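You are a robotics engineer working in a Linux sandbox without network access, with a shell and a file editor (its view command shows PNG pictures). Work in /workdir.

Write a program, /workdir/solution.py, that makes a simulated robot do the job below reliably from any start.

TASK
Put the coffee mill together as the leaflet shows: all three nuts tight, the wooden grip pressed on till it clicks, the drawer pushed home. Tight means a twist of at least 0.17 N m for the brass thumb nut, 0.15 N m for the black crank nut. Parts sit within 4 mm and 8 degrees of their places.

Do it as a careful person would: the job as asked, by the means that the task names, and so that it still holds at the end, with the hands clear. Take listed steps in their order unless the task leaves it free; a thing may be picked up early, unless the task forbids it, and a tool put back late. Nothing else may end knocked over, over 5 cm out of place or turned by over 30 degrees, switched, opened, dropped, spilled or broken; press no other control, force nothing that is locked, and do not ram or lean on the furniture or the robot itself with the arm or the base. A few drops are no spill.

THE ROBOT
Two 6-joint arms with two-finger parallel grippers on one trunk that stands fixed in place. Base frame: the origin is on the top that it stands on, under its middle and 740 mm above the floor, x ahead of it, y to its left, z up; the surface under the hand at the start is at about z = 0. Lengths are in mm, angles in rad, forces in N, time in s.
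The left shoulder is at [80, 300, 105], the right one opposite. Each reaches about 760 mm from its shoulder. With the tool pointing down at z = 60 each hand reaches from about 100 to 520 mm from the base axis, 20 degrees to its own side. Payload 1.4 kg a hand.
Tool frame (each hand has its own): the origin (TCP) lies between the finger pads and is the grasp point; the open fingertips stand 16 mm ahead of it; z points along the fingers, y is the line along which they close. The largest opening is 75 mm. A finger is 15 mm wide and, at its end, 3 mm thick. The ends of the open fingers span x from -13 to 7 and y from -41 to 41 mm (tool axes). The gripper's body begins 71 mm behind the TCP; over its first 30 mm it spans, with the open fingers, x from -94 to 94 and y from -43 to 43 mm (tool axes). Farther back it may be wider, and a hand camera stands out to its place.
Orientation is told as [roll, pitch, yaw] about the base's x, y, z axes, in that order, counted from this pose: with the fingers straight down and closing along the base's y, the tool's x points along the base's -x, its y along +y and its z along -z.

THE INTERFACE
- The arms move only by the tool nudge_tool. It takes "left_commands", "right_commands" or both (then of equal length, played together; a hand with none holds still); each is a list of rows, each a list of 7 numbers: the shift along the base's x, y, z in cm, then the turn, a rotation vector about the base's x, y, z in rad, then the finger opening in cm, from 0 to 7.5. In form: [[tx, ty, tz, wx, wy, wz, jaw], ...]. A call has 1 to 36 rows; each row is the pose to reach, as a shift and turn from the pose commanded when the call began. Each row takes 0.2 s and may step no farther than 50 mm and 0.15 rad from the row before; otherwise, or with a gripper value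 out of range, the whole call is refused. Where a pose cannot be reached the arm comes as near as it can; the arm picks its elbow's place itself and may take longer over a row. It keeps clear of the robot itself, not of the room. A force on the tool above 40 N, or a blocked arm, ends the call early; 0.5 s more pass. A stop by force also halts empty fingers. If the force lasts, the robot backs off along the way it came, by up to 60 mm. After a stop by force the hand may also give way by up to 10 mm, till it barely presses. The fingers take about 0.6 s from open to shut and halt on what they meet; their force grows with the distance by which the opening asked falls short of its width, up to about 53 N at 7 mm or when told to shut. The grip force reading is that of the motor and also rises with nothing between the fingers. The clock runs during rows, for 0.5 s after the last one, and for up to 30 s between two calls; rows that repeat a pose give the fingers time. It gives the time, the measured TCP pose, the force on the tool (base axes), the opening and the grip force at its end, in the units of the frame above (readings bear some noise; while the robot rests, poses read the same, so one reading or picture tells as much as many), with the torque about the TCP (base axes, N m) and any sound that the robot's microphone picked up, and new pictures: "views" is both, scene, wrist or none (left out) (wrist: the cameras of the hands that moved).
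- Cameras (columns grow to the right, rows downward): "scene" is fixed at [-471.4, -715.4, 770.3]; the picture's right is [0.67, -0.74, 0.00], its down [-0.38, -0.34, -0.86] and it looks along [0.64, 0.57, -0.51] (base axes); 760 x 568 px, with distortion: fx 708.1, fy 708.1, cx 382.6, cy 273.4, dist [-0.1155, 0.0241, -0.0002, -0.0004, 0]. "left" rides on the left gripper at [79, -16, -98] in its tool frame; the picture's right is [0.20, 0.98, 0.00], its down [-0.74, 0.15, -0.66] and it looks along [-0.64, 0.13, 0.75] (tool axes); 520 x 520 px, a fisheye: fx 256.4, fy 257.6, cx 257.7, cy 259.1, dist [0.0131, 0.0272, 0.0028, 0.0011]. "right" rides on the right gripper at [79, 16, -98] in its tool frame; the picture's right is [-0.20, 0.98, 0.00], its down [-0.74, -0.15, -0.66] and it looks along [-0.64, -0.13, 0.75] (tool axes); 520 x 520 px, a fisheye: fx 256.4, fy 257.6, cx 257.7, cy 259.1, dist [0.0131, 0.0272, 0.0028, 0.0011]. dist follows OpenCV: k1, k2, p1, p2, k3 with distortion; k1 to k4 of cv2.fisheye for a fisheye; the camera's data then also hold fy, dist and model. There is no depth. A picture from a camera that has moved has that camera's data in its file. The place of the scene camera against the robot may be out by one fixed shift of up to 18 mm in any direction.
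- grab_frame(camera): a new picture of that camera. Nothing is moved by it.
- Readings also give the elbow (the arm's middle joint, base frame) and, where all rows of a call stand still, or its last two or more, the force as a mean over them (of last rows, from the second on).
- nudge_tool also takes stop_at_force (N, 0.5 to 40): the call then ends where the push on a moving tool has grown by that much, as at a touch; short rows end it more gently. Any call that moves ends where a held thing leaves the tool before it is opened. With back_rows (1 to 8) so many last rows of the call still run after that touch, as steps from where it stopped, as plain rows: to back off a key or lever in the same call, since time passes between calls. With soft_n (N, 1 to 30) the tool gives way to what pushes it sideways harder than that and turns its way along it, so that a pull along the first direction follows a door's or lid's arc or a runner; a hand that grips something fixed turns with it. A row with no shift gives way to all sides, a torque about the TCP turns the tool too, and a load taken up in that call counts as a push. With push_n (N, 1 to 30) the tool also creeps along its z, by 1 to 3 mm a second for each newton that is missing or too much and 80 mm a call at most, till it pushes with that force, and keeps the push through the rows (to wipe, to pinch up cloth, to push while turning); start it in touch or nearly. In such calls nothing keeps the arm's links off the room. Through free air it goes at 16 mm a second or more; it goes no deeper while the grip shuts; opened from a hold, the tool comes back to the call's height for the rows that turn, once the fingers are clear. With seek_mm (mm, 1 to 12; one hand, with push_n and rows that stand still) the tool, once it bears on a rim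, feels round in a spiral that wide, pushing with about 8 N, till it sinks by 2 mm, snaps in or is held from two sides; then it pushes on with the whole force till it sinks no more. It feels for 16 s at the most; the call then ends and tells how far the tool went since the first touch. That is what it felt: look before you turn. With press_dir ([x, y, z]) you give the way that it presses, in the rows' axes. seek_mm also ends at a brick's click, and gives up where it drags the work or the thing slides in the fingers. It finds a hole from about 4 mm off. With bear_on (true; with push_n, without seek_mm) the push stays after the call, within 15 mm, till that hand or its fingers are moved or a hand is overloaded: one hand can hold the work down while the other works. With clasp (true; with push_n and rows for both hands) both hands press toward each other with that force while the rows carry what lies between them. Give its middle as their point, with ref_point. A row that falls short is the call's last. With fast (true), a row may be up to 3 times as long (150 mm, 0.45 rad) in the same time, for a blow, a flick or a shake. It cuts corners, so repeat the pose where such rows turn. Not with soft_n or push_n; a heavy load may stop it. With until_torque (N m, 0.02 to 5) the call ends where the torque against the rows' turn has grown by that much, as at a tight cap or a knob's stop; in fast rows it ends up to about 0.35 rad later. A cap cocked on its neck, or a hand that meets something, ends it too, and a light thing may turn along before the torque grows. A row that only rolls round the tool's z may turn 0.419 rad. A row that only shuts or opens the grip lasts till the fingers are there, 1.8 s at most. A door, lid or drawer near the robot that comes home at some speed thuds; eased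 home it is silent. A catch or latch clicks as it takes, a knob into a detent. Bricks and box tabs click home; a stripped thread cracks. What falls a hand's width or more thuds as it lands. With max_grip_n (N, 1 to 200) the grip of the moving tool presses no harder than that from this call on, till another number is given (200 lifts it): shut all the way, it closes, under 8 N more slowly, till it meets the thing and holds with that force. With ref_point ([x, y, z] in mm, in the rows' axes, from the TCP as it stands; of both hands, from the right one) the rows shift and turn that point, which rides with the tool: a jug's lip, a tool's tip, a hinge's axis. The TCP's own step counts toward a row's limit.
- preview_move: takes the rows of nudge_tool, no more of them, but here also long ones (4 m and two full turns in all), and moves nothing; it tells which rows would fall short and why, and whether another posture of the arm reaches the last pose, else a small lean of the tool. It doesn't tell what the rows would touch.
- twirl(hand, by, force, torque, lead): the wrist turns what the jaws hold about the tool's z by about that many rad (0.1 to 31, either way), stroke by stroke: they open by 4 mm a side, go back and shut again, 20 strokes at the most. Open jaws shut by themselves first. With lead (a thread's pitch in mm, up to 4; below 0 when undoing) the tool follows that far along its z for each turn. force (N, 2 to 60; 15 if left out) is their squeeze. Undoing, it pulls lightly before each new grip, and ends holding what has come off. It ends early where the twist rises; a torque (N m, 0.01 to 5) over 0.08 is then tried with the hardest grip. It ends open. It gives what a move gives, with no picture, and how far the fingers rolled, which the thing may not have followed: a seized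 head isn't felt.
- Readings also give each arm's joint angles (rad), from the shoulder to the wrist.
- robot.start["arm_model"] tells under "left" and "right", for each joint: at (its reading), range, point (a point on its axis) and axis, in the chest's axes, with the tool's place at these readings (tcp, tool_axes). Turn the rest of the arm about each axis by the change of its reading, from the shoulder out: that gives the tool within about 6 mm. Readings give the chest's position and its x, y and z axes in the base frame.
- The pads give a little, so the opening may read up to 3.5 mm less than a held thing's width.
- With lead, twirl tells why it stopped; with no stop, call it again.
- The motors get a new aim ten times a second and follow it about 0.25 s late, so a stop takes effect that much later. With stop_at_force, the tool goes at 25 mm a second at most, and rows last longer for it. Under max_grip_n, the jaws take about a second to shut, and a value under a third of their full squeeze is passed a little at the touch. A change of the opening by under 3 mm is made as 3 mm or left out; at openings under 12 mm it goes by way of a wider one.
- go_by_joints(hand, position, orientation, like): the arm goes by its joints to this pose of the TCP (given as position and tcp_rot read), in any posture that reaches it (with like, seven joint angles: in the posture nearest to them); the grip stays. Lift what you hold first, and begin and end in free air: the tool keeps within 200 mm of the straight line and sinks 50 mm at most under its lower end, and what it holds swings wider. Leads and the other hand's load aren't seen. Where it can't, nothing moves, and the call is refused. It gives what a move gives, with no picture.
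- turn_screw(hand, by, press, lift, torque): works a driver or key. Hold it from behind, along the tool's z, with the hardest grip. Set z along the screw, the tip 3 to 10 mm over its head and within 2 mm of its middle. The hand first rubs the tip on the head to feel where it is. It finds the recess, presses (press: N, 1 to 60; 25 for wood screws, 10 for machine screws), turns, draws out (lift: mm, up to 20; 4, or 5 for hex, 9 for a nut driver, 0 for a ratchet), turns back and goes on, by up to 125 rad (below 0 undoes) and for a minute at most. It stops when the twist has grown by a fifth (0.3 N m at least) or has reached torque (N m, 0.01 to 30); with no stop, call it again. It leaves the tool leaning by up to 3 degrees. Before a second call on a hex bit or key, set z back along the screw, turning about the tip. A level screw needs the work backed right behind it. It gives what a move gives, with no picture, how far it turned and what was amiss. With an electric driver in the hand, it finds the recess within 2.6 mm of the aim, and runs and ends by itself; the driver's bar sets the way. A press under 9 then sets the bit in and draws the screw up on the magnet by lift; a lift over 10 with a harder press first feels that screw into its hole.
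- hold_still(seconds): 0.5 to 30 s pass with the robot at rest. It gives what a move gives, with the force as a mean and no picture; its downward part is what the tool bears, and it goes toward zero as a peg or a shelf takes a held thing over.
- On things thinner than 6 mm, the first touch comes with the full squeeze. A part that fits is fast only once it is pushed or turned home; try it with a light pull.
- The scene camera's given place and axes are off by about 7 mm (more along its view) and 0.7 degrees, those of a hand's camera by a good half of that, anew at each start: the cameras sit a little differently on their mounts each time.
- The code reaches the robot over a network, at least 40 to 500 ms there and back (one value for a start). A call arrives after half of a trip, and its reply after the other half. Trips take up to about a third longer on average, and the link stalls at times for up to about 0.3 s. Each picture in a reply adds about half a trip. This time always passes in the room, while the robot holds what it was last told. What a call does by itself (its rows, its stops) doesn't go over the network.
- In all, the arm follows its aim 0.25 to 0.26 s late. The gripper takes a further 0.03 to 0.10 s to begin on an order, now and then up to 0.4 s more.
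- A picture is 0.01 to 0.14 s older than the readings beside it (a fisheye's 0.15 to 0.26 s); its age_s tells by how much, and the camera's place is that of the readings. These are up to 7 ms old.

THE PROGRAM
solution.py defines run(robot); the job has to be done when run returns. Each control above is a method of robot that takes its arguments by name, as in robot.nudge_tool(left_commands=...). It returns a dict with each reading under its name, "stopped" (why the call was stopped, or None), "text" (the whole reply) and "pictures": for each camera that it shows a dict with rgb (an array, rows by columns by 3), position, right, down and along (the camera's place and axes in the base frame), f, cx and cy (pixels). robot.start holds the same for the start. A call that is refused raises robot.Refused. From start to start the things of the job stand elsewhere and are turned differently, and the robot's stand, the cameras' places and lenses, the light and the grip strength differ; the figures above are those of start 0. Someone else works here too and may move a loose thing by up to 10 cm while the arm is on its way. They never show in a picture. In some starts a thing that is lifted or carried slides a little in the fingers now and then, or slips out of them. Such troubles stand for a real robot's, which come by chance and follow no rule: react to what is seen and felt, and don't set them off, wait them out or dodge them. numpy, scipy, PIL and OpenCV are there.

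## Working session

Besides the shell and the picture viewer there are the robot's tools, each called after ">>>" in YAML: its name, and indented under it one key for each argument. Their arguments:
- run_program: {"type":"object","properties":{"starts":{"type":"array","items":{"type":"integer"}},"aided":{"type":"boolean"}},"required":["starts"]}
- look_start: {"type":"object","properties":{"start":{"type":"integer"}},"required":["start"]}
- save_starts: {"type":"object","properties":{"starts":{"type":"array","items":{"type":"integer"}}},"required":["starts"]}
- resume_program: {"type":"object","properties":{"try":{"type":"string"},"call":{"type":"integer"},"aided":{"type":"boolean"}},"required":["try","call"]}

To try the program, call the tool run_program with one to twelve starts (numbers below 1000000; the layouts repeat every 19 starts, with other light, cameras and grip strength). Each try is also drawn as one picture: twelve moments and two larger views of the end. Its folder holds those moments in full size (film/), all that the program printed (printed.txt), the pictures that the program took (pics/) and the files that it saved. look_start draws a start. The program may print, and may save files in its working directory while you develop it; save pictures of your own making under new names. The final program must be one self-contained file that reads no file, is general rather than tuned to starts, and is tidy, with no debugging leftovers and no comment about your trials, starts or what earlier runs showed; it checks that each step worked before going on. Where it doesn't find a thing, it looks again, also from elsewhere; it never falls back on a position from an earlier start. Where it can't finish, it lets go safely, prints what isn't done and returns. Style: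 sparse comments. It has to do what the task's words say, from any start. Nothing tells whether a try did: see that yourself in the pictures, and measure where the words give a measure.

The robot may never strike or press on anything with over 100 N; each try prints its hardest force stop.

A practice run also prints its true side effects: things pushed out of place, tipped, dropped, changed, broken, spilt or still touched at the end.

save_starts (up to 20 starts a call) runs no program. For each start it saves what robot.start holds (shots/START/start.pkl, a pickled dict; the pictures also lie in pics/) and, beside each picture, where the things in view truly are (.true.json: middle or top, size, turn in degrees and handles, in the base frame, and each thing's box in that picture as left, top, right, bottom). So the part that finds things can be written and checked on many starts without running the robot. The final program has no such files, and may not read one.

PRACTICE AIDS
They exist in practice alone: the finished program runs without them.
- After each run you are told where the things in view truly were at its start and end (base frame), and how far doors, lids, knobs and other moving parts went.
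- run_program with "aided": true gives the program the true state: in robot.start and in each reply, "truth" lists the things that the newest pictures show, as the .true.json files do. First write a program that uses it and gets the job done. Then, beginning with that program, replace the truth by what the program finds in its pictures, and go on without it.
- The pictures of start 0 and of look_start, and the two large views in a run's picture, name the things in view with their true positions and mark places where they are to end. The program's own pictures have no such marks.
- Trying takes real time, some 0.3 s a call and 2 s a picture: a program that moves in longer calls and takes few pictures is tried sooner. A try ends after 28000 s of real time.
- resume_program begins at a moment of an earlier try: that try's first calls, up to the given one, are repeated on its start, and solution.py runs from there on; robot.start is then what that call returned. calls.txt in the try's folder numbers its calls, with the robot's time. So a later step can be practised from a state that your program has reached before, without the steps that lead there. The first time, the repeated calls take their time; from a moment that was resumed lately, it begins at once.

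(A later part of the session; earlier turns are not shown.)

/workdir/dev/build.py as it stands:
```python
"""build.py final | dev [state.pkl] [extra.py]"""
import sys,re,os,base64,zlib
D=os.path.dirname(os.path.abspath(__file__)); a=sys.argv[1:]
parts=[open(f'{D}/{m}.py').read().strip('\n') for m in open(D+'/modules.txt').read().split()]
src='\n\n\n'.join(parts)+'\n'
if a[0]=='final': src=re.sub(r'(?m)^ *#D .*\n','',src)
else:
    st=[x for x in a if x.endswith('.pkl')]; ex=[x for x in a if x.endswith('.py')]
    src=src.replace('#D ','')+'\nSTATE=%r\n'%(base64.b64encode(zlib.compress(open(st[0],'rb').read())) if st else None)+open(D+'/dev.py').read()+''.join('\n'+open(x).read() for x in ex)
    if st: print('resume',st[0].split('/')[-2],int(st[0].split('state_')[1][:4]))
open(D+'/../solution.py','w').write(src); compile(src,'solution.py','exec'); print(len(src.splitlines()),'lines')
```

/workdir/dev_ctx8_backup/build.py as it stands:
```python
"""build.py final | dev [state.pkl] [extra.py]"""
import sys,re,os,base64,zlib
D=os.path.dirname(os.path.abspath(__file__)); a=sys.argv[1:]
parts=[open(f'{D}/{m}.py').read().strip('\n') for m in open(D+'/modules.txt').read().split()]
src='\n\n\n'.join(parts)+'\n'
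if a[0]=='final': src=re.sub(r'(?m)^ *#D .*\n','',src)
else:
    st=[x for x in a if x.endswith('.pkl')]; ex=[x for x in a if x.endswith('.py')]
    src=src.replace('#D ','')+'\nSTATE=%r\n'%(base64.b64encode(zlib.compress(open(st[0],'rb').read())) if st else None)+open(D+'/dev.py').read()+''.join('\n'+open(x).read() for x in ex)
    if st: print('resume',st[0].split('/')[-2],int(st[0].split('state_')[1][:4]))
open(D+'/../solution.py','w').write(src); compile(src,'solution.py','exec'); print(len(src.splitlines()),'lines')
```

```bash
cd /workdir/dev; cat find.py; ./lg 062_start8 200 | grep -n -i -B2 -A12 "recover hopper" | head -60
```

```text
# Colour against the table's as (light, red, blue): the mean, then the lower triangle of its spread.
MATERIALS = dict(
    table=(-0.06, 0.00, 0.00, 0.25, 0.000, 0.030, 0.003, 0.010, 0.020),
    board=(0.27, 0.325, -0.08, 0.19, -0.014, 0.020, 0.024, -0.014, 0.025),
    beech=(-0.27, 0.44, -0.22, 0.30, -0.037, 0.036, 0.058, -0.058, 0.056),
    maple=(0.09, 0.41, -0.23, 0.20, -0.014, 0.020, 0.035, -0.020, 0.028),
    walnut=(-0.50, 0.53, -0.11, 0.27, -0.021, 0.040, 0.062, -0.047, 0.041),
    copper=(-0.85, 0.82, -0.58, 0.46, -0.153, 0.093, 0.141, -0.059, 0.139),
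    brass=(-0.13, 0.43, -0.74, 0.36, -0.075, 0.041, 0.230, -0.115, 0.114),
    black=(-0.80, 0.22, 0.15, 0.28, -0.005, 0.028, 0.012, -0.017, 0.032),
    steel=(-0.30, 0.26, 0.04, 0.33, -0.028, 0.045, 0.061, -0.070, 0.039),
    white=(0.36, 0.22, 0.12, 0.29, -0.011, 0.024, 0.020, -0.015, 0.024))

# Materials, the tilts at which it can rest, and its symmetry about z (degrees).
LOOKS = dict(
    body=(['walnut'], [0], 90), leaflet=(['white'], [0], 360), dish=(['black', 'white'], [0], 0),
    hopper=(['copper'], [0], 180), drawer=(['beech', 'maple', 'walnut'], [0], 360), cover=(['black'], [0, 180], 0),
    spindle=(['steel', 'black', 'white'], [0, 97], 0), ring=(['steel', 'black', 'white'], [0, 180, 22], 0), crank=(['steel', 'white'], [0], 360),
    nut=(['brass'], [0, 180, 90, 54], 0), washer=(['brass'], [0], 0), cap=(['black'], [0, 180, 96, 60], 0),
    bush=(['white'], [0, 180, 90, 63], 0), grip=(['maple'], [0, 78, 54], 0))

Found = namedtuple('Found', 'pose merit edge colour')


def material_map(view, names):
    if view.materials is None:
        c = np.float32(view.colour).transpose(2, 0, 1)
        odds = []
        for light, red, blue, a, b, d, e, f, g in MATERIALS.values():
            u = (c[2] - light) / a
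            v = (c[0] - red - b * u) / d
            w = (c[1] - blue - e * u - f * v) / g
            odds.append(np.float32(1 / (a * d * g)) / (1 + (u * u + v * v + w * w) / 5) ** 4)
        view.materials = dict(zip(MATERIALS, np.uint8(odds * (250 / (sum(odds) + 0.5)) + 0.5)))
    return sum(view.materials[name] for name in names)


def share(views, names, P):
    """How much of these materials the views see at the points; what the mill hides is left out."""
    total, weight = np.zeros((2, *P.shape[:-1]))
    for view in views:
        L = apply(inv(view.C), P)
        uv, far = view.lens.project(L), np.linalg.norm(L, axis=-1)
        w = view.sees(uv, far) * (200 / far) ** 3
        total += w * sample(material_map(view, names), uv) / 250
        weight += w if 'walnut' in names else w * (1 - 0.8 * sample(material_map(view, ['walnut']), uv) / 250)
    return total / (weight + 0.02)


@lru_cache(None)
def probes(name):
    """Points within the thing, and points just beside it."""
    shape = SHAPES[name]
    gap = 3 + shape.radius / 20
    P = np.random.default_rng(1).uniform(shape.low - 2 * gap, np.minimum(shape.high, [300, 300, 110]) + 2 * gap, (60000, 3))
    off = np.min([Obstacles([item]).distances(P)[0] for item in BULK[name]], 0)
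    within = shape.inside(P) & (P[:, 2] < 110)
    return P[within][:90], P[(off > gap) & (off < 2 * gap)][:130]


def rests(name):
    """The ways it can lie on a level top, its middle above the origin."""
    shape, (_, tilts, period) = SHAPES[name], LOOKS[name]
    for tilt in tilts:
        span = period if tilt in (0, 180) else 360
        for yaw in np.arange(0, max(span, 1), np.clip(420 / shape.radius, 4, 24)):
            R = rz(np.radians(yaw)) @ ry(np.radians(tilt))
            yield (tilt, yaw // 90), pose(R, [*-(R @ shape.middle)[:2], -(shape.corners @ R[2]).min()])


def rest_of(name, T):
    return min(LOOKS[name][1], key=lambda tilt: abs(tilt - np.degrees(tilt_of(T))))


def best_views(views, point, count):
    near = [(np.linalg.norm(point - v.C[:3, 3]), k) for k, v in enumerate(views)]
    return [views[k] for far, k in sorted(near) if views[k].sees(views[k].pixels(point), far - 10)
            and not any(shape.hides(apply(inv(views[k].C @ U), [point]), inv(U)[:3, 3])[0] for shape, U in views[k].screens)][:count]


def colour_fit(name, views, T):
    within, beside = (share(views, LOOKS[name][0], apply(T, P)).mean() for P in probes(name))
    return within - 0.5 * beside


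def allowance(name, views, T):
    """What is added to the edge score of a long steel part, whose edges hardly show against the table."""
    return 0.3 * max(colour_fit(name, views, T) - 0.4, 0) if name in ('spindle', 'crank') else 0


def refine(name, T, views, prior, reaches=(5, 3, 2)):
    shape = SHAPES[name]
    about, inward = apply(T, shape.middle), [inv(view.C) for view in views]
    f = fit([(view, shape) for view in views], lambda x: [Ci @ moved(T, x, about) for Ci in inward], prior, reaches=reaches)
    T = moved(T, f.x, about)
    colour = colour_fit(name, views, T)
    edge = (f.score * f.seen).sum() / (f.seen.sum() + 10) + allowance(name, views, T)
    odd = np.sum((f.x / prior)[2:5] ** 2)
    return Found(T, (edge - 0.2) * np.sqrt(f.seen.sum()) * np.sqrt(max(colour, 0.01)) * np.exp(-odd / 60), edge, colour)


def columns(low, high, step):
    return np.stack(np.meshgrid(np.arange(low[0], high[0], step), np.arange(low[1], high[1], step), [0.0], indexing='ij'), -1)[:, :, 0]


def hot_spots(name, views, world, low, high, count):
    """Places where the thing's colour fills its footprint but not the surroundings."""
    radius, (within, beside) = SHAPES[name].radius, probes(name)
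    cell = max(radius / 14, 4)
    grid = columns(low, high, cell)
    grid[..., 2] = world.support(grid) + within[:, 2].mean()
    colour, heat = share(views, LOOKS[name][0], grid).astype(np.float32), 0
    bins = (np.arange(-int(radius / cell) - 4, int(radius / cell) + 6) - 0.5) * cell
    for _, T in rests(name):
        inner, outer = (np.histogram2d(*apply(T, P)[:, :2].T, bins)[0] for P in (within, beside))
        outer *= inner == 0
        kernel = cv2.GaussianBlur(inner / inner.sum() - outer / outer.sum(), (3, 3), 0.5)
        heat = np.maximum(heat, cv2.filter2D(colour, -1, kernel, borderType=cv2.BORDER_REPLICATE))
    taken = world.taken(name)
    heat *= np.array([taken.distances(row).min(0) for row in grid]) > within[:, :2].std(0).min()
    heat *= (grid[..., 2] < TOP) | ('walnut' not in LOOKS[name][0])
    spots, least = [], 0.2 * heat.max()
    while len(spots) < count and heat.max() > least:
        spots.append(grid.reshape(-1, 3)[heat.argmax()])
        heat[np.linalg.norm((grid - spots[-1])[..., :2], axis=2) < 0.8 * radius] = 0
    return spots


def guesses_at(name, views, world, centre):
    """Resting poses near a spot, rated by colour: the best of each tilt and heading."""
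    shape, (within, beside) = SHAPES[name], probes(name)
    cell = float(np.clip(shape.radius / 14, 2.5, 10))
    play = int(shape.radius * 0.3 / cell + 3)
    half, rise = play + int((1.1 * shape.radius + 7) / cell + 1), max(cell, 4)
    floor = columns(centre - half * cell, centre + (half + 0.5) * cell, cell)
    base = TOP * (world.support(centre) == TOP)
    heights = np.arange(0, min(shape.high[2], 110) + 30, rise)
    volume = share(views, LOOKS[name][0], floor[:, :, None] + (base + heights[:, None]) * UP)
    at = np.argwhere(np.ones((2 * play + 1,) * 2)) + half - play
    ground, best = world.support(floor[at[:, 0], at[:, 1]]), {}
    for group, T in rests(name):
        score = 0
        for P, sign in ((apply(T, within), 1), (apply(T, beside), -0.8)):
            P = P[P[:, 2] > 0]
            i = np.clip(at[:, None] + np.rint(P[:, :2] / cell).astype(int), 0, 2 * half)
            k = np.clip(np.rint((ground[:, None] - base + P[:, 2]) / rise).astype(int), 0, len(heights) - 1)
            score = score + sign * volume[i[..., 0], i[..., 1], k].mean(1)
        k = score.argmax()
        if score[k] > best.get(group, (-1,))[0]:
            best[group] = score[k], shifted(T, floor[tuple(at[k])] + ground[k] * UP)
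    return sorted(best.values(), key=lambda guess: -guess[0] - 0.25 * (abs(guess[1][2, 2]) > 0.99))


def search(name, views, world, low, high, hints=(), spots=10):
    """The poses between two corners on the table at which the thing may lie, best first."""
    shape, found = SHAPES[name], []

    def tried(T, near):
        if not near:
            return 0
        close = np.linalg.norm(near[0].C[:3, 3] - T[:3, 3]) < 14 * shape.radius
        reaches = (13, 9, 6, 4, 2) if close and shape.radius > 20 else (9, 6, 4, 2) if close else (6, 4, 2)
        f = refine(name, T, near[:5], world.leeway(name, T), reaches)
        if np.mean(world.taken(name).distances(apply(f.pose, probes(name)[0])).min(0) < -1) > 0.15:
            return 0
        found.append(f)
        return f.edge

    for T in hints:
        tried(T, best_views(views, apply(T, shape.middle), 5))
    for centre in hot_spots(name, views, world, low, high, spots):
        near = best_views(views, centre, 8)
        guesses = guesses_at(name, near, world, centre) if near else []
        best = 0
        for k, (score, T) in enumerate(guesses[:16]):
            if score > 0.1 and (k < 4 or best > 0.25):
                best = max(best, tried(T, near))
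        if best > 0.5:
            break
    best = max(found, key=lambda f: f.merit, default=None)
    if best and best.edge < 0.55 and world.leeway(name, best.pose)[3] > 0.1:
        centre = apply(best.pose, shape.middle)
        for way in np.arange(6) * np.pi / 3:
            tried(moved(best.pose, np.r_[UP, 0.12 * rz(way)[:, 0]], centre), best_views(views, centre, 5))
    return sorted(found, key=lambda f: -f.merit)


def find_leaflet(views, world):
    """It stands beyond the boards, where the table's colour gives way to its white."""
    mid, cell = (world.boards[0][:3, 3] + world.boards[1][:3, 3]) / 2, 6.0
    grid = columns(mid + [60, -420, 0], mid + [420, 420, 0], cell)
    votes = (0.5 - share(views, ['table', 'board'], grid)).astype(np.float32)
    around, best = columns([-40 * cell] * 2, [40.5 * cell] * 2, cell), []
    for yaw in np.arange(-2.3, -0.8, 0.04):
        x, y, _ = np.moveaxis(around @ rz(yaw), -1, 0)
        under, about = (np.abs(x) < 210) & (np.abs(y - 20) < 20), (np.abs(x) < 240) & (np.abs(y) < 40)
        score = cv2.filter2D(votes, -1, (2.0 * under - about).astype(np.float32) / about.sum(), borderType=cv2.BORDER_CONSTANT)
        best.append((score.max(), *grid.reshape(-1, 3)[score.argmax(), :2], yaw))
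    score, *place = max(best)
    T = flat(*place) @ pose(p=(0, 96.5, 0))
    return refine('leaflet', T, best_views(views, apply(T, (0, -96, 20)), 10), vec(8, 8, 0.5, 0.003, 0.003, 0.04), (8, 5, 3))


def face_studs(T, views):
    """Of the mill's two ways to stand square, the one whose studs the views show."""
    def rating(U):
        f = fit([(view, SHAPES['body']) for view in views], lambda x: [inv(view.C) @ moved(U, x) for view in views],
                [1, 1, 0.5, 0.003, 0.003, 0.01], reaches=(3, 2))
        return (f.score - 0.3) @ f.seen

    return max((T, T @ pose(rz(np.pi / 2))), key=rating)


def facing(T, eye):
    return unit(apply(inv(T), eye) - [0, -57, 22])[1] * -1


def shows_opening(T, view):
    """Whether the mill's side at -y has the drawer's opening; None if the view cannot tell."""
    middle, sides = ([(x, -57.2, z) for x in xs for z in (15, 19, 23)] for xs in ((-14, -7, 0, 7, 14), (-48, -40, 40, 48)))
    uv = [view.pixels(apply(T, P)) for P in (middle, sides)]
    if facing(T, view.C[:3, 3]) < 0.3 or not all(view.sees(a).all() for a in uv):
        return None
    inner, outer = (np.median(sample(np.float32(view.colour[..., 0]), a)) for a in uv)
    #D note('opening', inner, outer)
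    return None if outer < 0.3 or 0.06 < outer - inner < 0.13 else bool(outer - inner > 0.1)
19-[27] in hand [ 1.29 -0.88 -0.3 ][ 0.7 0.9 -0.8] 0.19
20-[30] DROPPED hopper [377.54 180.07 93.59] True
21:[31] ===== recover hopper
22-[31] ---- checkpoint stephopper
23-[32] locate hopper NOT SEEN 0.13
24-[33] locate hopper NOT SEEN 0.10
25-[34] locate hopper NOT SEEN 0.09
26-[58] locate hopper NOT SEEN 0.16
27-[59] locate hopper NOT SEEN 0.12
28-[60] locate hopper [(0 0.34 1.61 1.61)] [([395 183 31] [-21 82] -45 90)]
29-[60] plan hopper left 8.55 27.94 20 [-1.81 0. 50.6 ]
30-[61] guesses hopper [-0.81 -0.82 -0.88][-69. -70.7 -73.9]
31-[62] TROUBLE the hopper is no longer where it was seen
32-[62] ---- checkpoint trouble
33-[65] locate hopper NOT SEEN 0.05
```

```bash
cd /workdir/dev; python build.py final; md5sum ../solution.py; wc ../solution.py; grep -n "#" ../solution.py; diff final_v2.py ../solution.py
```

```text
2934 lines
29bd660339277b44d9447000b8dc78e9  ../solution.py
  2934  18672 145253 ../solution.py
340:        # An overexposed pixel is given the hue of pale wood or white that its blue suggests.
550:# Each part's seat on the mill: its height; and above that, where the part is clear of the mill,
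551:# where it has to be lined up, and where it is let go.
1069:# Colour against the table's as (light, red, blue): the mean, then the lower triangle of its spread.
1082:# Materials, the tilts at which it can rest, and its symmetry about z (degrees).
1392:# Where a part is taken: the point between the pads, its width there, and the headings of the hand (degrees).
1403:# Holds with the very fingertips, for thin parts that lie on the table.
1576:# Heading from the shoulder, distance, height, tilt, lean and roll of the right hand; the left one mirrors them.
1426a1427,1430
>     if name == 'spindle':
>         frames = [hand_frame(0, np.radians(tilt)) for tilt in (90, -90, 65, -65, 115, -115)]
>         return [Grasp(pose(R, height * UP - depth * R[:, 2]), width, 2 + abs(height - 45) / 20, None)
>                 for height, width in ((50, 9.8), (64, 9.8), (23, 26.4), (82, 9.8), (98, 7)) for R in frames for depth in (9, 12.5)]
1485c1489
<     if T[2, 2] > -0.55 or abs(T[2, 1]) > 0.25:
---
>     if T[2, 2] > -0.55 or abs(T[2, 1]) > 0.45:
1976a1981,1983
>             arm.drift = np.eye(4)
>             score = self.observe(arm, **free).score
>         if score['body'] is not None and score['body'] < 0.15:
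2110a2118,2120
>         def steps(way):
>             return np.linspace(0 * way, way, int(np.linalg.norm(way) / 11) + 2)
> 
2112c2122
<             stages = [balls + [*way * share, 0] for share in (0.15, 0.35, 0.65, 1)]
---
>             stages = [balls + [*by, 0] for by in steps(way)]
2126c2136
<             stages = [4 * UP, way / 2 + 4 * UP, way + 4 * UP, 40 * UP, way + 40 * UP]
---
>             stages = [*steps(way) + 4 * UP, 40 * UP, way + 40 * UP]
2179,2182c2189,2209
<         push = self.plan_nudge(name, start)
<         if not push:
<             raise Trouble(f'the {LABELS[sort]} lies where it cannot be taken')
<         return self.nudge(name, *push)
---
>         if not self.clear_around(name):
>             push = self.plan_nudge(name, start)
>             if not push:
>                 raise Trouble(f'the {LABELS[sort]} lies where it cannot be taken')
>             self.nudge(name, *push)
> 
>     def clear_around(self, name):
>         """Moves away another of the mill's parts that crowds this one. Returns whether it did."""
>         world = self.world
>         balls = carry(world.things[name], load_balls(kind(name)))
>         gaps = {other: Obstacles(placed(BULK[kind(other)], T)).clearance(balls) for other, T in world.things.items()
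>                 if kind(other) in SEATS and other not in (name, *world.fitted) and not world.holders(other)}
>         for other in sorted((other for other in gaps if gaps[other] < 28), key=gaps.get):
>             start = self.locate(other)
>             for spot in self.spots(other, middle(other, start)):
>                 far = np.linalg.norm(balls[:, :3] - spot, axis=1).min() > 45 + SHAPES[kind(other)].radius
>                 plan = far and self.plan_shift(other, start, np.degrees(tilt_of(start)), spot, [])
>                 if plan:
>                     self.put_down(self.pick(other, plan), plan.place, spot)
>                     return True
>         return False
2200c2227
<         """Puts down whatever the hand holds."""
---
>         """Puts down whatever the hand holds: upright on its holder if it has one, or else on open ground."""
2202c2229,2238
<         sort, obstacles = kind(name), Obstacles(self.scene())
---
>         sort, obstacles, turns = kind(name), Obstacles(self.scene()), np.arange(18) * np.pi / 9
>         upright = [pose(rz(yaw)) @ arm.grasp for yaw in turns]
>         plain = [pose(hand_frame(yaw, lean)) for yaw in turns for lean in (0.2, 0.6, -0.4)[:2 + (name == 'spindle')]]
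>         holders = [T[:3, 3] for T in self.world.holders(name)]
> 
>         def cost(T):
>             part = T @ inv(arm.grasp)
>             if tilt_of(part) < 0.3 if spots is holders else (name != 'spindle' or tilt_of(part) > 1.1) and self.has_room(name, part):
>                 return place_cost(arm, T, arm.gap, obstacles, 45 * UP)
> 
2204,2211c2240,2245
<         for spot in (spot + drop * UP for drop in (0, 3, 7) for spot in self.stands(name, arm.tool[:3, 3] * [1, 1, 0])):
<             upright = [set_on(sort, pose(rz(yaw)) @ arm.grasp, arm.grasp, spot) for yaw in np.arange(18) * np.pi / 9]
<             plain = [set_on(sort, pose(hand_frame(yaw, lean)), arm.grasp, spot) for yaw in np.arange(18) * np.pi / 9 for lean in (0.2, 0.6)]
<             for ends in (upright, plain)[:1 + (tilt > 35)]:
<                 ends = [T for T in ends if self.world.holders(name) or self.has_room(name, T @ inv(arm.grasp))]
<                 _, T = cheapest(ends, lambda T: place_cost(arm, T, arm.gap, obstacles, 45 * UP))
<                 if T is not None:
<                     return self.put_down(arm, T, spot)
---
>         for spots in (holders, self.spots(name, arm.tool[:3, 3] * [1, 1, 0])):
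>             for spot in (spot + drop * UP for drop in (0, 3, 7) for spot in spots):
>                 for hands in (upright, plain)[:1 + (tilt > 35)]:
>                     _, T = cheapest([set_on(sort, T, arm.grasp, spot) for T in hands], cost)
>                     if T is not None:
>                         return self.put_down(arm, T, spot)
2304c2338,2339
<         if (score[arm.held] or 1) < 0.28 and self.doubts < 2:
---
>         least = 0.28 if arm.grasp[2, 2] < -0.6 else 0.19
>         if (score[arm.held] or 1) < least and self.doubts < 2:
2306c2341
<             if (score[arm.held] or 1) < 0.28:
---
>             if (score[arm.held] or 1) < least:
```

```bash
cd /workdir/dev; cp ../solution.py final_v3.py; mkdir -p v3; for m in $(cat modules.txt); do cp $m.py v3/; done; python -m pyflakes ../solution.py 2>&1 | head; grep -n "open(\|pickle\|imwrite\|truth\|note(\|show(" ../solution.py | head; timeout 200 ./py smoke.py 5 2>&1 | tail -8; md5sum ../solution.py final_v3.py
```

```text
python3.13: No module named pyflakes
put_on ring ok 13 5s; put_on spindle ok 28 6s; put_on hopper ok 52 4s; screw_on_nut nut1 ok 85 13s; screw_on_nut nut2 ok 144 18s; put_on bush ok 163 9s; put_on cover ok 179 4s; put_on_crank ok 212 14s; put_on washer ok 225 3s; screw_on_cap ok 270 15s; press_on_grip ok 294 3s; point_crank ok 301 1s; close_drawer ok 325 11s; withdraw ok 327 0s; 
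29bd660339277b44d9447000b8dc78e9  ../solution.py
29bd660339277b44d9447000b8dc78e9  final_v3.py
```

>>> run_program:
  starts: [220,221,222,223,224,225,226,227,228,229]
  aided: false

```text
start 220: the program ran to its end; ended at 2064 s after 643 calls; force stops 0; side effects: none; picture: runs/063_start220/film.png
truly, at the start (base frame, mm): coffee mill body middle [301.0, 63.0, 49.0], turned -176.0 degrees; ring burr middle [269.0, 184.0, 16.0], turned -27.0 degrees; burr spindle middle [230.0, 295.0, 64.0], turned -90.0 degrees; copper hopper middle [435.0, 304.0, 26.0], turned -118.0 degrees; spindle bush middle [323.0, -96.0, 17.0], turned 2.0 degrees; hopper cover middle [205.0, -70.0, 15.0], turned 37.0 degrees; mill crank middle [346.0, -177.0, 23.0], turned -90.0 degrees; brass washer middle [286.0, -245.0, 18.0], turned -90.0 degrees; grounds drawer middle [254.0, 372.0, 31.0], turned -90.0 degrees; brass thumb nut middle [282.0, -49.0, 18.0], turned 131.0 degrees; brass thumb nut middle [305.0, -174.0, 18.0], turned 33.0 degrees; black crank nut middle [384.0, -189.0, 20.0], turned 85.0 degrees; wooden crank grip middle [241.0, -255.0, 21.0], turned -92.0 degrees; table football ball middle [347.0, -358.0, 22.0], turned 117.0 degrees; small ball dish middle [347.0, -358.0, 10.0], turned -63.0 degrees; burr board middle [280.0, 300.0, 17.0], turned -90.0 degrees
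truly, at the end (base frame, mm): coffee mill body middle [301.0, 63.0, 49.0], turned -176.0 degrees; copper hopper middle [301.0, 64.0, 110.0], turned -131.0 degrees; spindle bush middle [301.0, 64.0, 135.0], turned 19.0 degrees; hopper cover middle [301.0, 64.0, 143.0], turned 62.0 degrees; mill crank middle [258.0, 63.0, 164.0], turned -178.0 degrees; brass washer middle [299.0, 65.0, 163.0], turned -77.0 degrees; grounds drawer middle [299.0, 87.0, 35.0], turned -176.0 degrees; brass thumb nut middle [258.0, 13.0, 98.0], turned 143.0 degrees; brass thumb nut middle [345.0, 114.0, 98.0], turned 60.0 degrees; black crank nut middle [300.0, 65.0, 177.0], turned 73.0 degrees; wooden crank grip middle [215.0, 62.0, 178.0], turned -103.0 degrees; red-striped towel middle [346.0, 521.0, 20.0], its own corners [[441.0, 598.0, 2.0], [374.0, 513.0, 1.0], [283.0, 443.0, 1.0], [299.0, 630.0, 1.0]], 24% lying open; table football ball middle [347.0, -358.0, 22.0], turned 117.0 degrees; small ball dish middle [347.0, -358.0, 10.0], turned -63.0 degrees; burr board middle [280.0, 300.0, 17.0], turned -90.0 degrees; crank board middle [286.0, -160.0, 10.0], turned -90.0 degrees

start 221: the program ran to its end; ended at 2297 s after 672 calls; force stops 0; side effects: none; picture: runs/063_start221/film.png
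truly, at the start (base frame, mm): coffee mill body middle [273.0, 174.0, 49.0], turned -96.0 degrees; ring burr middle [263.0, 319.0, 16.0], turned 77.0 degrees; burr spindle middle [230.0, 395.0, 64.0], turned -90.0 degrees; copper hopper middle [402.0, 308.0, 31.0], turned -87.0 degrees; spindle bush middle [207.0, 39.0, 17.0], turned 81.0 degrees; hopper cover middle [277.0, -10.0, 15.0], turned -90.0 degrees; mill crank middle [391.0, -78.0, 18.0], turned -17.0 degrees; brass washer middle [280.0, -145.0, 18.0], turned -90.0 degrees; grounds drawer middle [253.0, 472.0, 31.0], turned -90.0 degrees; brass thumb nut middle [259.0, -107.0, 18.0], turned -169.0 degrees; brass thumb nut middle [354.0, -17.0, 18.0], turned 91.0 degrees; black crank nut middle [215.0, -95.0, 20.0], turned -90.0 degrees; wooden crank grip middle [215.0, -150.0, 26.0], turned -90.0 degrees; table football ball middle [361.0, -262.0, 22.0], turned 104.0 degrees; small ball dish middle [361.0, -262.0, 10.0], turned -76.0 degrees; burr board middle [280.0, 400.0, 17.0], turned -90.0 degrees
truly, at the end (base frame, mm): coffee mill body middle [284.0, 171.0, 49.0], turned -88.0 degrees; copper hopper middle [284.0, 171.0, 110.0], turned -43.0 degrees; spindle bush middle [284.0, 170.0, 135.0], turned 106.0 degrees; hopper cover middle [283.0, 170.0, 143.0], turned -50.0 degrees; mill crank middle [284.0, 127.0, 164.0], turned -89.0 degrees; brass washer middle [283.0, 168.0, 163.0], turned -26.0 degrees; grounds drawer middle [260.0, 170.0, 35.0], turned -88.0 degrees; brass thumb nut middle [236.0, 217.0, 98.0], turned -114.0 degrees; brass thumb nut middle [333.0, 125.0, 98.0], turned 109.0 degrees; black crank nut middle [283.0, 169.0, 177.0], turned -95.0 degrees; wooden crank grip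 middle [285.0, 84.0, 177.0], turned -71.0 degrees; burr board middle [280.0, 400.0, 17.0], turned -90.0 degrees; red-striped towel middle [346.0, 621.0, 20.0], its own corners [[441.0, 698.0, 2.0], [374.0, 613.0, 1.0], [283.0, 543.0, 1.0], [299.0, 730.0, 1.0]], 24% lying open; table football ball middle [361.0, -262.0, 22.0], turned 104.0 degrees; small ball dish middle [361.0, -262.0, 10.0], turned -76.0 degrees; teal t-shirt middle [107.0, -810.0, 32.0], its own corners (two of the hem, then the upper outer ends) [[-56.0, -788.0, 10.0], [4.0, -775.0, 58.0], [72.0, -748.0, 64.0], [6.0, -736.0, 29.0]], the middle of its top edge [92.0, -720.0, 60.0], 18% lying open

start 222: the program ran to its end; ended at 2281 s after 640 calls; force stops 0; side effects: none; picture: runs/063_start222/film.png
truly, at the start (base frame, mm): coffee mill body middle [320.0, 124.0, 49.0], turned -89.0 degrees; ring burr middle [246.0, 270.0, 16.0], turned -14.0 degrees; burr spindle middle [280.0, 345.0, 64.0], turned -90.0 degrees; copper hopper middle [467.0, 243.0, 26.0], turned 92.0 degrees; spindle bush middle [315.0, -11.0, 17.0], turned 92.0 degrees; hopper cover middle [247.0, -9.0, 15.0], turned -71.0 degrees; mill crank middle [391.0, -69.0, 21.0], turned -138.0 degrees; brass washer middle [332.0, -194.0, 18.0], turned -89.0 degrees; grounds drawer middle [303.0, 422.0, 31.0], turned -90.0 degrees; brass thumb nut middle [426.0, -206.0, 18.0], turned 154.0 degrees; brass thumb nut middle [339.0, -152.0, 18.0], turned 75.0 degrees; black crank nut middle [211.0, -81.0, 14.0], turned -20.0 degrees; wooden crank grip middle [250.0, -203.0, 21.0], turned -26.0 degrees; table football ball middle [326.0, -319.0, 22.0], turned 72.0 degrees; small ball dish middle [326.0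, -319.0, 10.0], turned -108.0 degrees; burr board middle [330.0, 350.0, 17.0], turned -90.0 degrees
truly, at the end (base frame, mm): coffee mill body middle [321.0, 124.0, 49.0], turned -88.0 degrees; copper hopper middle [321.0, 125.0, 110.0], turned 137.0 degrees; spindle bush middle [321.0, 124.0, 135.0], turned 107.0 degrees; hopper cover middle [320.0, 124.0, 143.0], turned -43.0 degrees; mill crank middle [323.0, 81.0, 164.0], turned -87.0 degrees; brass washer middle [321.0, 123.0, 163.0], turned -21.0 degrees; grounds drawer middle [297.0, 122.0, 35.0], turned -88.0 degrees; brass thumb nut middle [272.0, 170.0, 98.0], turned 120.0 degrees; black crank nut middle [321.0, 123.0, 177.0], turned -169.0 degrees; wooden crank grip middle [325.0, 38.0, 178.0], turned -65.0 degrees; red-striped towel middle [396.0, 571.0, 20.0], its own corners [[491.0, 648.0, 2.0], [424.0, 563.0, 1.0], [333.0, 493.0, 1.0], [349.0, 680.0, 1.0]], 24% lying open; table football ball middle [326.0, -319.0, 22.0], turned 72.0 degrees; burr board middle [330.0, 350.0, 17.0], turned -90.0 degrees; small ball dish middle [326.0, -319.0, 10.0], turned -108.0 degrees

start 223: the program ran to its end; ended at 2412 s after 658 calls; force stops 0; side effects: none; picture: runs/063_start223/film.png
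truly, at the start (base frame, mm): coffee mill body middle [259.0, 75.0, 49.0], turned -84.0 degrees; ring burr middle [187.0, 241.0, 16.0], turned -86.0 degrees; burr spindle middle [234.0, 295.0, 64.0], turned -89.0 degrees; copper hopper middle [401.0, 228.0, 31.0], turned -88.0 degrees; spindle bush middle [375.0, -66.0, 17.0], turned -177.0 degrees; hopper cover middle [277.0, -110.0, 15.0], turned -90.0 degrees; mill crank middle [340.0, -177.0, 23.0], turned -90.0 degrees; brass washer middle [280.0, -245.0, 18.0], turned -90.0 degrees; grounds drawer middle [256.0, 373.0, 31.0], turned -89.0 degrees; brass thumb nut middle [218.0, -95.0, 18.0], turned 28.0 degrees; brass thumb nut middle [424.0, -175.0, 10.0], turned 26.0 degrees; black crank nut middle [130.0, -197.0, 12.0], turned 100.0 degrees; wooden crank grip middle [143.0, -283.0, 13.0], turned 137.0 degrees; table football ball middle [392.0, -347.0, 22.0], turned 60.0 degrees; small ball dish middle [392.0, -347.0, 10.0], turned -120.0 degrees; burr board middle [284.0, 301.0, 17.0], turned -89.0 degrees
truly, at the end (base frame, mm): coffee mill body middle [259.0, 75.0, 49.0], turned -83.0 degrees; copper hopper middle [259.0, 75.0, 110.0], turned 142.0 degrees; spindle bush middle [259.0, 74.0, 135.0], turned -158.0 degrees; hopper cover middle [259.0, 75.0, 143.0], turned -64.0 degrees; mill crank middle [265.0, 32.0, 164.0], turned -83.0 degrees; brass washer middle [260.0, 73.0, 163.0], turned 49.0 degrees; grounds drawer middle [235.0, 73.0, 35.0], turned -83.0 degrees; brass thumb nut middle [207.0, 116.0, 98.0], turned -177.0 degrees; black crank nut middle [260.0, 73.0, 177.0], turned 4.0 degrees; wooden crank grip middle [271.0, -11.0, 177.0], turned 72.0 degrees; red-striped towel middle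 [346.0, 521.0, 20.0], its own corners [[441.0, 598.0, 2.0], [374.0, 513.0, 1.0], [283.0, 443.0, 1.0], [299.0, 630.0, 1.0]], 24% lying open; table football ball middle [392.0, -347.0, 22.0], turned 60.0 degrees; small ball dish middle [392.0, -347.0, 10.0], turned -120.0 degrees; burr board middle [284.0, 301.0, 17.0], turned -89.0 degrees; crank board middle [281.0, -160.0, 10.0], turned -90.0 degrees

start 224: the program ran to its end; ended at 2375 s after 717 calls; force stops 0; side effects: none; picture: runs/063_start224/film.png
truly, at the start (base frame, mm): coffee mill body middle [350.0, 15.0, 49.0], turned 82.0 degrees; ring burr middle [289.0, 190.0, 16.0], turned 101.0 degrees; burr spindle middle [280.0, 245.0, 64.0], turned -90.0 degrees; copper hopper middle [469.0, 188.0, 26.0], turned 87.0 degrees; spindle bush middle [438.0, -147.0, 11.0], turned 83.0 degrees; hopper cover middle [325.0, -212.0, 15.0], turned -179.0 degrees; mill crank middle [390.0, -227.0, 23.0], turned -90.0 degrees; brass washer middle [330.0, -295.0, 18.0], turned -90.0 degrees; grounds drawer middle [278.0, 322.0, 31.0], turned -91.0 degrees; brass thumb nut middle [285.0, -129.0, 18.0], turned 8.0 degrees; brass thumb nut middle [331.0, -123.0, 18.0], turned -37.0 degrees; black crank nut middle [183.0, -175.0, 12.0], turned 61.0 degrees; wooden crank grip middle [265.0, -300.0, 26.0], turned -90.0 degrees; burr board middle [330.0, 250.0, 17.0], turned -90.0 degrees; crank board middle [330.0, -210.0, 10.0], turned -90.0 degrees; table football ball middle [465.0, -407.0, 22.0], turned 100.0 degrees
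truly, at the end (base frame, mm): coffee mill body middle [342.0, 15.0, 49.0], turned 76.0 degrees; copper hopper middle [342.0, 14.0, 110.0], turned 121.0 degrees; spindle bush middle [343.0, 15.0, 135.0], turned 121.0 degrees; hopper cover middle [343.0, 14.0, 143.0], turned -150.0 degrees; mill crank middle [352.0, 56.0, 164.0], turned 77.0 degrees; brass washer middle [342.0, 16.0, 163.0], turned -151.0 degrees; grounds drawer middle [365.0, 8.0, 35.0], turned 76.0 degrees; brass thumb nut middle [376.0, -42.0, 98.0], turned 22.0 degrees; brass thumb nut middle [308.0, 72.0, 98.0], turned -27.0 degrees; black crank nut middle [343.0, 16.0, 177.0], turned -88.0 degrees; wooden crank grip middle [361.0, 99.0, 178.0], turned -67.0 degrees; red-striped towel middle [396.0, 471.0, 20.0], its own corners [[491.0, 548.0, 2.0], [424.0, 463.0, 1.0], [333.0, 393.0, 1.0], [349.0, 580.0, 1.0]], 24% lying open; table football ball middle [465.0, -407.0, 22.0], turned 100.0 degrees; small ball dish middle [465.0, -407.0, 10.0], turned -80.0 degrees; burr board middle [330.0, 250.0, 17.0], turned -90.0 degrees; crank board middle [330.0, -210.0, 10.0], turned -90.0 degrees

start 225: the program ran to its end; ended at 2683 s after 714 calls; force stops 0; side effects: none; picture: runs/063_start225/film.png
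truly, at the start (base frame, mm): coffee mill body middle [260.0, 120.0, 49.0], turned -90.0 degrees; ring burr middle [204.0, 277.0, 16.0], turned 94.0 degrees; burr spindle middle [235.0, 350.0, 64.0], turned -91.0 degrees; copper hopper middle [359.0, 280.0, 34.0], turned -135.0 degrees; spindle bush middle [361.0, -16.0, 17.0], turned -171.0 degrees; hopper cover middle [277.0, -60.0, 15.0], turned -90.0 degrees; mill crank middle [325.0, -171.0, 23.0], turned -83.0 degrees; brass washer middle [280.0, -195.0, 18.0], turned -90.0 degrees; grounds drawer middle [260.0, 427.0, 31.0], turned -91.0 degrees; brass thumb nut middle [163.0, -53.0, 12.0], turned 87.0 degrees; brass thumb nut middle [257.0, 6.0, 18.0], turned 151.0 degrees; black crank nut middle [275.0, -151.0, 20.0], turned -27.0 degrees; wooden crank grip middle [146.0, 66.0, 13.0], turned -47.0 degrees; table football ball middle [347.0, -291.0, 22.0], turned 89.0 degrees; small ball dish middle [347.0, -291.0, 10.0], turned -91.0 degrees; burr board middle [285.0, 354.0, 17.0], turned -91.0 degrees
truly, at the end (base frame, mm): coffee mill body middle [260.0, 120.0, 49.0], turned -89.0 degrees; copper hopper middle [260.0, 120.0, 110.0], turned 136.0 degrees; spindle bush middle [260.0, 119.0, 135.0], turned -164.0 degrees; hopper cover middle [260.0, 120.0, 143.0], turned -74.0 degrees; mill crank middle [260.0, 76.0, 164.0], turned -90.0 degrees; brass washer middle [260.0, 118.0, 163.0], turned 44.0 degrees; grounds drawer middle [236.0, 121.0, 35.0], turned -89.0 degrees; brass thumb nut middle [213.0, 167.0, 98.0], turned 67.0 degrees; brass thumb nut middle [308.0, 74.0, 98.0], turned 178.0 degrees; black crank nut middle [260.0, 118.0, 177.0], turned 33.0 degrees; wooden crank grip middle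 [260.0, 33.0, 177.0], turned -50.0 degrees; red-striped towel middle [346.0, 571.0, 20.0], its own corners [[441.0, 648.0, 2.0], [374.0, 563.0, 1.0], [283.0, 493.0, 1.0], [299.0, 680.0, 1.0]], 24% lying open; burr board middle [285.0, 354.0, 17.0], turned -91.0 degrees; table football ball middle [347.0, -291.0, 22.0], turned 89.0 degrees; small ball dish middle [347.0, -291.0, 10.0], turned -91.0 degrees

start 226: the program ran to its end; ended at 2355 s after 693 calls; force stops 0; side effects: none; picture: runs/063_start226/film.png
truly, at the start (base frame, mm): coffee mill body middle [230.0, 70.0, 49.0], turned 131.0 degrees; ring burr middle [210.0, 238.0, 16.0], turned -98.0 degrees; burr spindle middle [246.0, 299.0, 64.0], turned -91.0 degrees; copper hopper middle [357.0, 266.0, 34.0], turned -91.0 degrees; spindle bush middle [364.0, -88.0, 17.0], turned 178.0 degrees; hopper cover middle [277.0, -110.0, 15.0], turned -90.0 degrees; mill crank middle [340.0, -177.0, 23.0], turned -90.0 degrees; brass washer middle [280.0, -245.0, 18.0], turned -90.0 degrees; grounds drawer middle [271.0, 375.0, 31.0], turned -91.0 degrees; brass thumb nut middle [220.0, -102.0, 18.0], turned 83.0 degrees; brass thumb nut middle [379.0, -172.0, 18.0], turned -155.0 degrees; black crank nut middle [215.0, -195.0, 20.0], turned -90.0 degrees; wooden crank grip middle [156.0, -269.0, 13.0], turned -156.0 degrees; burr board middle [296.0, 303.0, 17.0], turned -91.0 degrees; table football ball middle [275.0, -352.0, 22.0], turned 115.0 degrees; small ball dish middle [275.0, -352.0, 10.0], turned -65.0 degrees
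truly, at the end (base frame, mm): coffee mill body middle [230.0, 70.0, 49.0], turned 131.0 degrees; copper hopper middle [230.0, 70.0, 110.0], turned 175.0 degrees; hopper cover middle [230.0, 70.0, 143.0], turned -65.0 degrees; mill crank middle [202.0, 104.0, 164.0], turned 129.0 degrees; brass washer middle [228.0, 72.0, 163.0], turned -151.0 degrees; grounds drawer middle [247.0, 87.0, 35.0], turned 131.0 degrees; brass thumb nut middle [164.0, 75.0, 98.0], turned 119.0 degrees; brass thumb nut middle [296.0, 65.0, 98.0], turned -105.0 degrees; black crank nut middle [229.0, 72.0, 177.0], turned 123.0 degrees; wooden crank grip middle [175.0, 138.0, 177.0], turned -37.0 degrees; red-striped towel middle [346.0, 521.0, 20.0], its own corners [[441.0, 598.0, 2.0], [374.0, 513.0, 1.0], [283.0, 443.0, 1.0], [299.0, 630.0, 1.0]], 24% lying open; table football ball middle [275.0, -352.0, 22.0], turned 115.0 degrees; small ball dish middle [275.0, -352.0, 10.0], turned -65.0 degrees; burr board middle [296.0, 303.0, 17.0], turned -91.0 degrees; crank board middle [280.0, -160.0, 10.0], turned -90.0 degrees

start 227: the program ran to its end; ended at 2161 s after 633 calls; force stops 0; side effects: none; picture: runs/063_start227/film.png
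truly, at the start (base frame, mm): coffee mill body middle [280.0, 136.0, 49.0], turned 10.0 degrees; ring burr middle [309.0, 265.0, 16.0], turned 5.0 degrees; burr spindle middle [280.0, 345.0, 64.0], turned -90.0 degrees; copper hopper middle [392.0, 315.0, 34.0], turned -90.0 degrees; spindle bush middle [294.0, -178.0, 17.0], turned 172.0 degrees; hopper cover middle [420.0, -20.0, 15.0], turned -44.0 degrees; mill crank middle [370.0, -102.0, 21.0], turned 15.0 degrees; brass washer middle [332.0, -200.0, 18.0], turned -90.0 degrees; grounds drawer middle [304.0, 422.0, 31.0], turned -90.0 degrees; brass thumb nut middle [339.0, -152.0, 18.0], turned 83.0 degrees; brass thumb nut middle [233.0, -60.0, 18.0], turned 1.0 degrees; black crank nut middle [323.0, 24.0, 12.0], turned -89.0 degrees; wooden crank grip middle [247.0, -195.0, 21.0], turned 1.0 degrees; table football ball middle [375.0, -326.0, 22.0], turned 115.0 degrees; small ball dish middle [375.0, -326.0, 10.0], turned -65.0 degrees; burr board middle [330.0, 350.0, 17.0], turned -90.0 degrees
truly, at the end (base frame, mm): coffee mill body middle [279.0, 136.0, 49.0], turned 10.0 degrees; copper hopper middle [279.0, 136.0, 110.0], turned -125.0 degrees; spindle bush middle [279.0, 136.0, 135.0], turned -5.0 degrees; hopper cover middle [279.0, 136.0, 143.0], turned -52.0 degrees; mill crank middle [322.0, 142.0, 164.0], turned 8.0 degrees; brass washer middle [281.0, 137.0, 163.0], turned 71.0 degrees; grounds drawer middle [282.0, 113.0, 35.0], turned 10.0 degrees; brass thumb nut middle [241.0, 82.0, 98.0], turned 150.0 degrees; brass thumb nut middle [317.0, 191.0, 98.0], turned 41.0 degrees; black crank nut middle [280.0, 136.0, 177.0], turned -16.0 degrees; wooden crank grip middle [364.0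, 148.0, 178.0], turned 88.0 degrees; red-striped towel middle [396.0, 571.0, 20.0], its own corners [[491.0, 648.0, 2.0], [424.0, 563.0, 1.0], [333.0, 493.0, 1.0], [349.0, 680.0, 1.0]], 24% lying open; burr board middle [330.0, 350.0, 17.0], turned -90.0 degrees; table football ball middle [375.0, -326.0, 22.0], turned 115.0 degrees; small ball dish middle [375.0, -326.0, 10.0], turned -65.0 degrees

start 228: the program ran to its end; ended at 2156 s after 627 calls; force stops 0; side effects: none; picture: runs/063_start228/film.png
truly, at the start (base frame, mm): coffee mill body middle [285.0, 27.0, 49.0], turned -85.0 degrees; burr spindle middle [230.0, 245.0, 64.0], turned -90.0 degrees; copper hopper middle [364.0, 158.0, 34.0], turned 176.0 degrees; spindle bush middle [307.0, -51.0, 9.0], turned 151.0 degrees; hopper cover middle [277.0, -160.0, 15.0], turned -90.0 degrees; mill crank middle [367.0, -205.0, 21.0], turned -109.0 degrees; brass washer middle [280.0, -295.0, 18.0], turned -90.0 degrees; grounds drawer middle [254.0, 322.0, 31.0], turned -90.0 degrees; brass thumb nut middle [236.0, -96.0, 18.0], turned -31.0 degrees; brass thumb nut middle [207.0, -142.0, 18.0], turned -16.0 degrees; black crank nut middle [270.0, -238.0, 20.0], turned 11.0 degrees; wooden crank grip middle [339.0, -302.0, 21.0], turned 52.0 degrees; burr board middle [280.0, 250.0, 17.0], turned -90.0 degrees; crank board middle [280.0, -210.0, 10.0], turned -90.0 degrees; red-striped towel middle [346.0, 471.0, 20.0], its own corners [[441.0, 548.0, 2.0], [374.0, 463.0, 1.0], [283.0, 393.0, 1.0], [299.0, 580.0, 1.0]], 24% lying open; table football ball middle [284.0, -437.0, 22.0], turned 106.0 degrees
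truly, at the end (base frame, mm): coffee mill body middle [285.0, 27.0, 49.0], turned -84.0 degrees; copper hopper middle [284.0, 27.0, 110.0], turned 141.0 degrees; spindle bush middle [284.0, 27.0, 135.0], turned -129.0 degrees; hopper cover middle [284.0, 27.0, 143.0], turned -61.0 degrees; mill crank middle [290.0, -15.0, 164.0], turned -82.0 degrees; brass washer middle [284.0, 26.0, 163.0], turned 23.0 degrees; grounds drawer middle [261.0, 24.0, 35.0], turned -84.0 degrees; brass thumb nut middle [336.0, -15.0, 98.0], turned -69.0 degrees; brass thumb nut middle [233.0, 69.0, 98.0], turned 41.0 degrees; black crank nut middle [284.0, 26.0, 177.0], turned 75.0 degrees; wooden crank grip middle [296.0, -58.0, 178.0], turned -118.0 degrees; table football ball middle [284.0, -437.0, 22.0], turned 106.0 degrees; red-striped towel middle [346.0, 471.0, 20.0], its own corners [[441.0, 548.0, 2.0], [374.0, 463.0, 1.0], [283.0, 393.0, 1.0], [299.0, 580.0, 1.0]], 24% lying open; small ball dish middle [284.0, -437.0, 10.0], turned -74.0 degrees; burr board middle [280.0, 250.0, 17.0], turned -90.0 degrees; crank board middle [280.0, -210.0, 10.0], turned -90.0 degrees

start 229: the program ran to its end; ended at 2409 s after 682 calls; force stops 0; side effects: none; picture: runs/063_start229/film.png
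truly, at the start (base frame, mm): coffee mill body middle [248.0, 120.0, 49.0], turned -74.0 degrees; ring burr middle [156.0, 269.0, 16.0], turned 81.0 degrees; burr spindle middle [180.0, 345.0, 64.0], turned -90.0 degrees; copper hopper middle [292.0, 315.0, 34.0], turned -90.0 degrees; spindle bush middle [316.0, -40.0, 17.0], turned -104.0 degrees; hopper cover middle [227.0, -60.0, 15.0], turned -90.0 degrees; mill crank middle [111.0, -136.0, 18.0], turned -167.0 degrees; brass washer middle [230.0, -195.0, 18.0], turned -90.0 degrees; grounds drawer middle [204.0, 422.0, 31.0], turned -90.0 degrees; brass thumb nut middle [157.0, -54.0, 18.0], turned -154.0 degrees; brass thumb nut middle [82.0, 10.0, 10.0], turned 150.0 degrees; black crank nut middle [357.0, -138.0, 14.0], turned -85.0 degrees; wooden crank grip middle [151.0, -195.0, 21.0], turned 70.0 degrees; table football ball middle [324.0, -304.0, 22.0], turned 105.0 degrees; small ball dish middle [324.0, -304.0, 10.0], turned -75.0 degrees; burr board middle [230.0, 350.0, 17.0], turned -90.0 degrees
truly, at the end (base frame, mm): coffee mill body middle [248.0, 120.0, 49.0], turned -74.0 degrees; copper hopper middle [247.0, 121.0, 110.0], turned 150.0 degrees; spindle bush middle [247.0, 120.0, 135.0], turned -90.0 degrees; hopper cover middle [247.0, 120.0, 143.0], turned -68.0 degrees; mill crank middle [257.0, 79.0, 164.0], turned -76.0 degrees; brass washer middle [247.0, 119.0, 163.0], turned 28.0 degrees; grounds drawer middle [225.0, 115.0, 35.0], turned -74.0 degrees; brass thumb nut middle [190.0, 153.0, 98.0], turned -95.0 degrees; brass thumb nut middle [306.0, 88.0, 98.0], turned 50.0 degrees; black crank nut middle [247.0, 119.0, 177.0], turned -35.0 degrees; wooden crank grip middle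 [268.0, 37.0, 178.0], turned -122.0 degrees; red-striped towel middle [296.0, 571.0, 20.0], its own corners [[391.0, 648.0, 2.0], [324.0, 563.0, 1.0], [233.0, 493.0, 1.0], [249.0, 680.0, 1.0]], 24% lying open; burr board middle [230.0, 350.0, 17.0], turned -90.0 degrees; table football ball middle [324.0, -304.0, 22.0], turned 105.0 degrees; small ball dish middle [324.0, -304.0, 10.0], turned -75.0 degrees
```

```bash
cd /workdir; for s in 220 221 222 223 224 225 226 227 228 229; do echo "== $s"; cat runs/063_start$s/printed.txt; echo; done; ls runs/063_start222 runs/063_start222/film; ls runs/063_start222/pics | tail -5; head -5 runs/063_start222/calls.txt; tail -5 runs/063_start222/calls.txt
```

```text
== 220

== 221

== 222

== 223

== 224

== 225

== 226

== 227

== 228

== 229

runs/063_start222:
calls.txt
film
film.png
pics
printed.txt
solution.py

runs/063_start222/film:
00_0s.png
01_46s.png
02_119s.png
03_215s.png
04_351s.png
05_556s.png
06_784s.png
07_1082s.png
08_1346s.png
09_1664s.png
10_1952s.png
11_2281s.png
694_right.png
700_left.json
700_left.png
701_left.json
701_left.png
1 1.3 s nudge_tool
2 2.7 s nudge_tool
3 5.5 s nudge_tool
4 6.8 s nudge_tool
5 9.2 s nudge_tool
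636 2262.7 s nudge_tool
637 2268.7 s nudge_tool
638 2273.4 s nudge_tool
639 2277.1 s nudge_tool
640 2280.8 s nudge_tool
```

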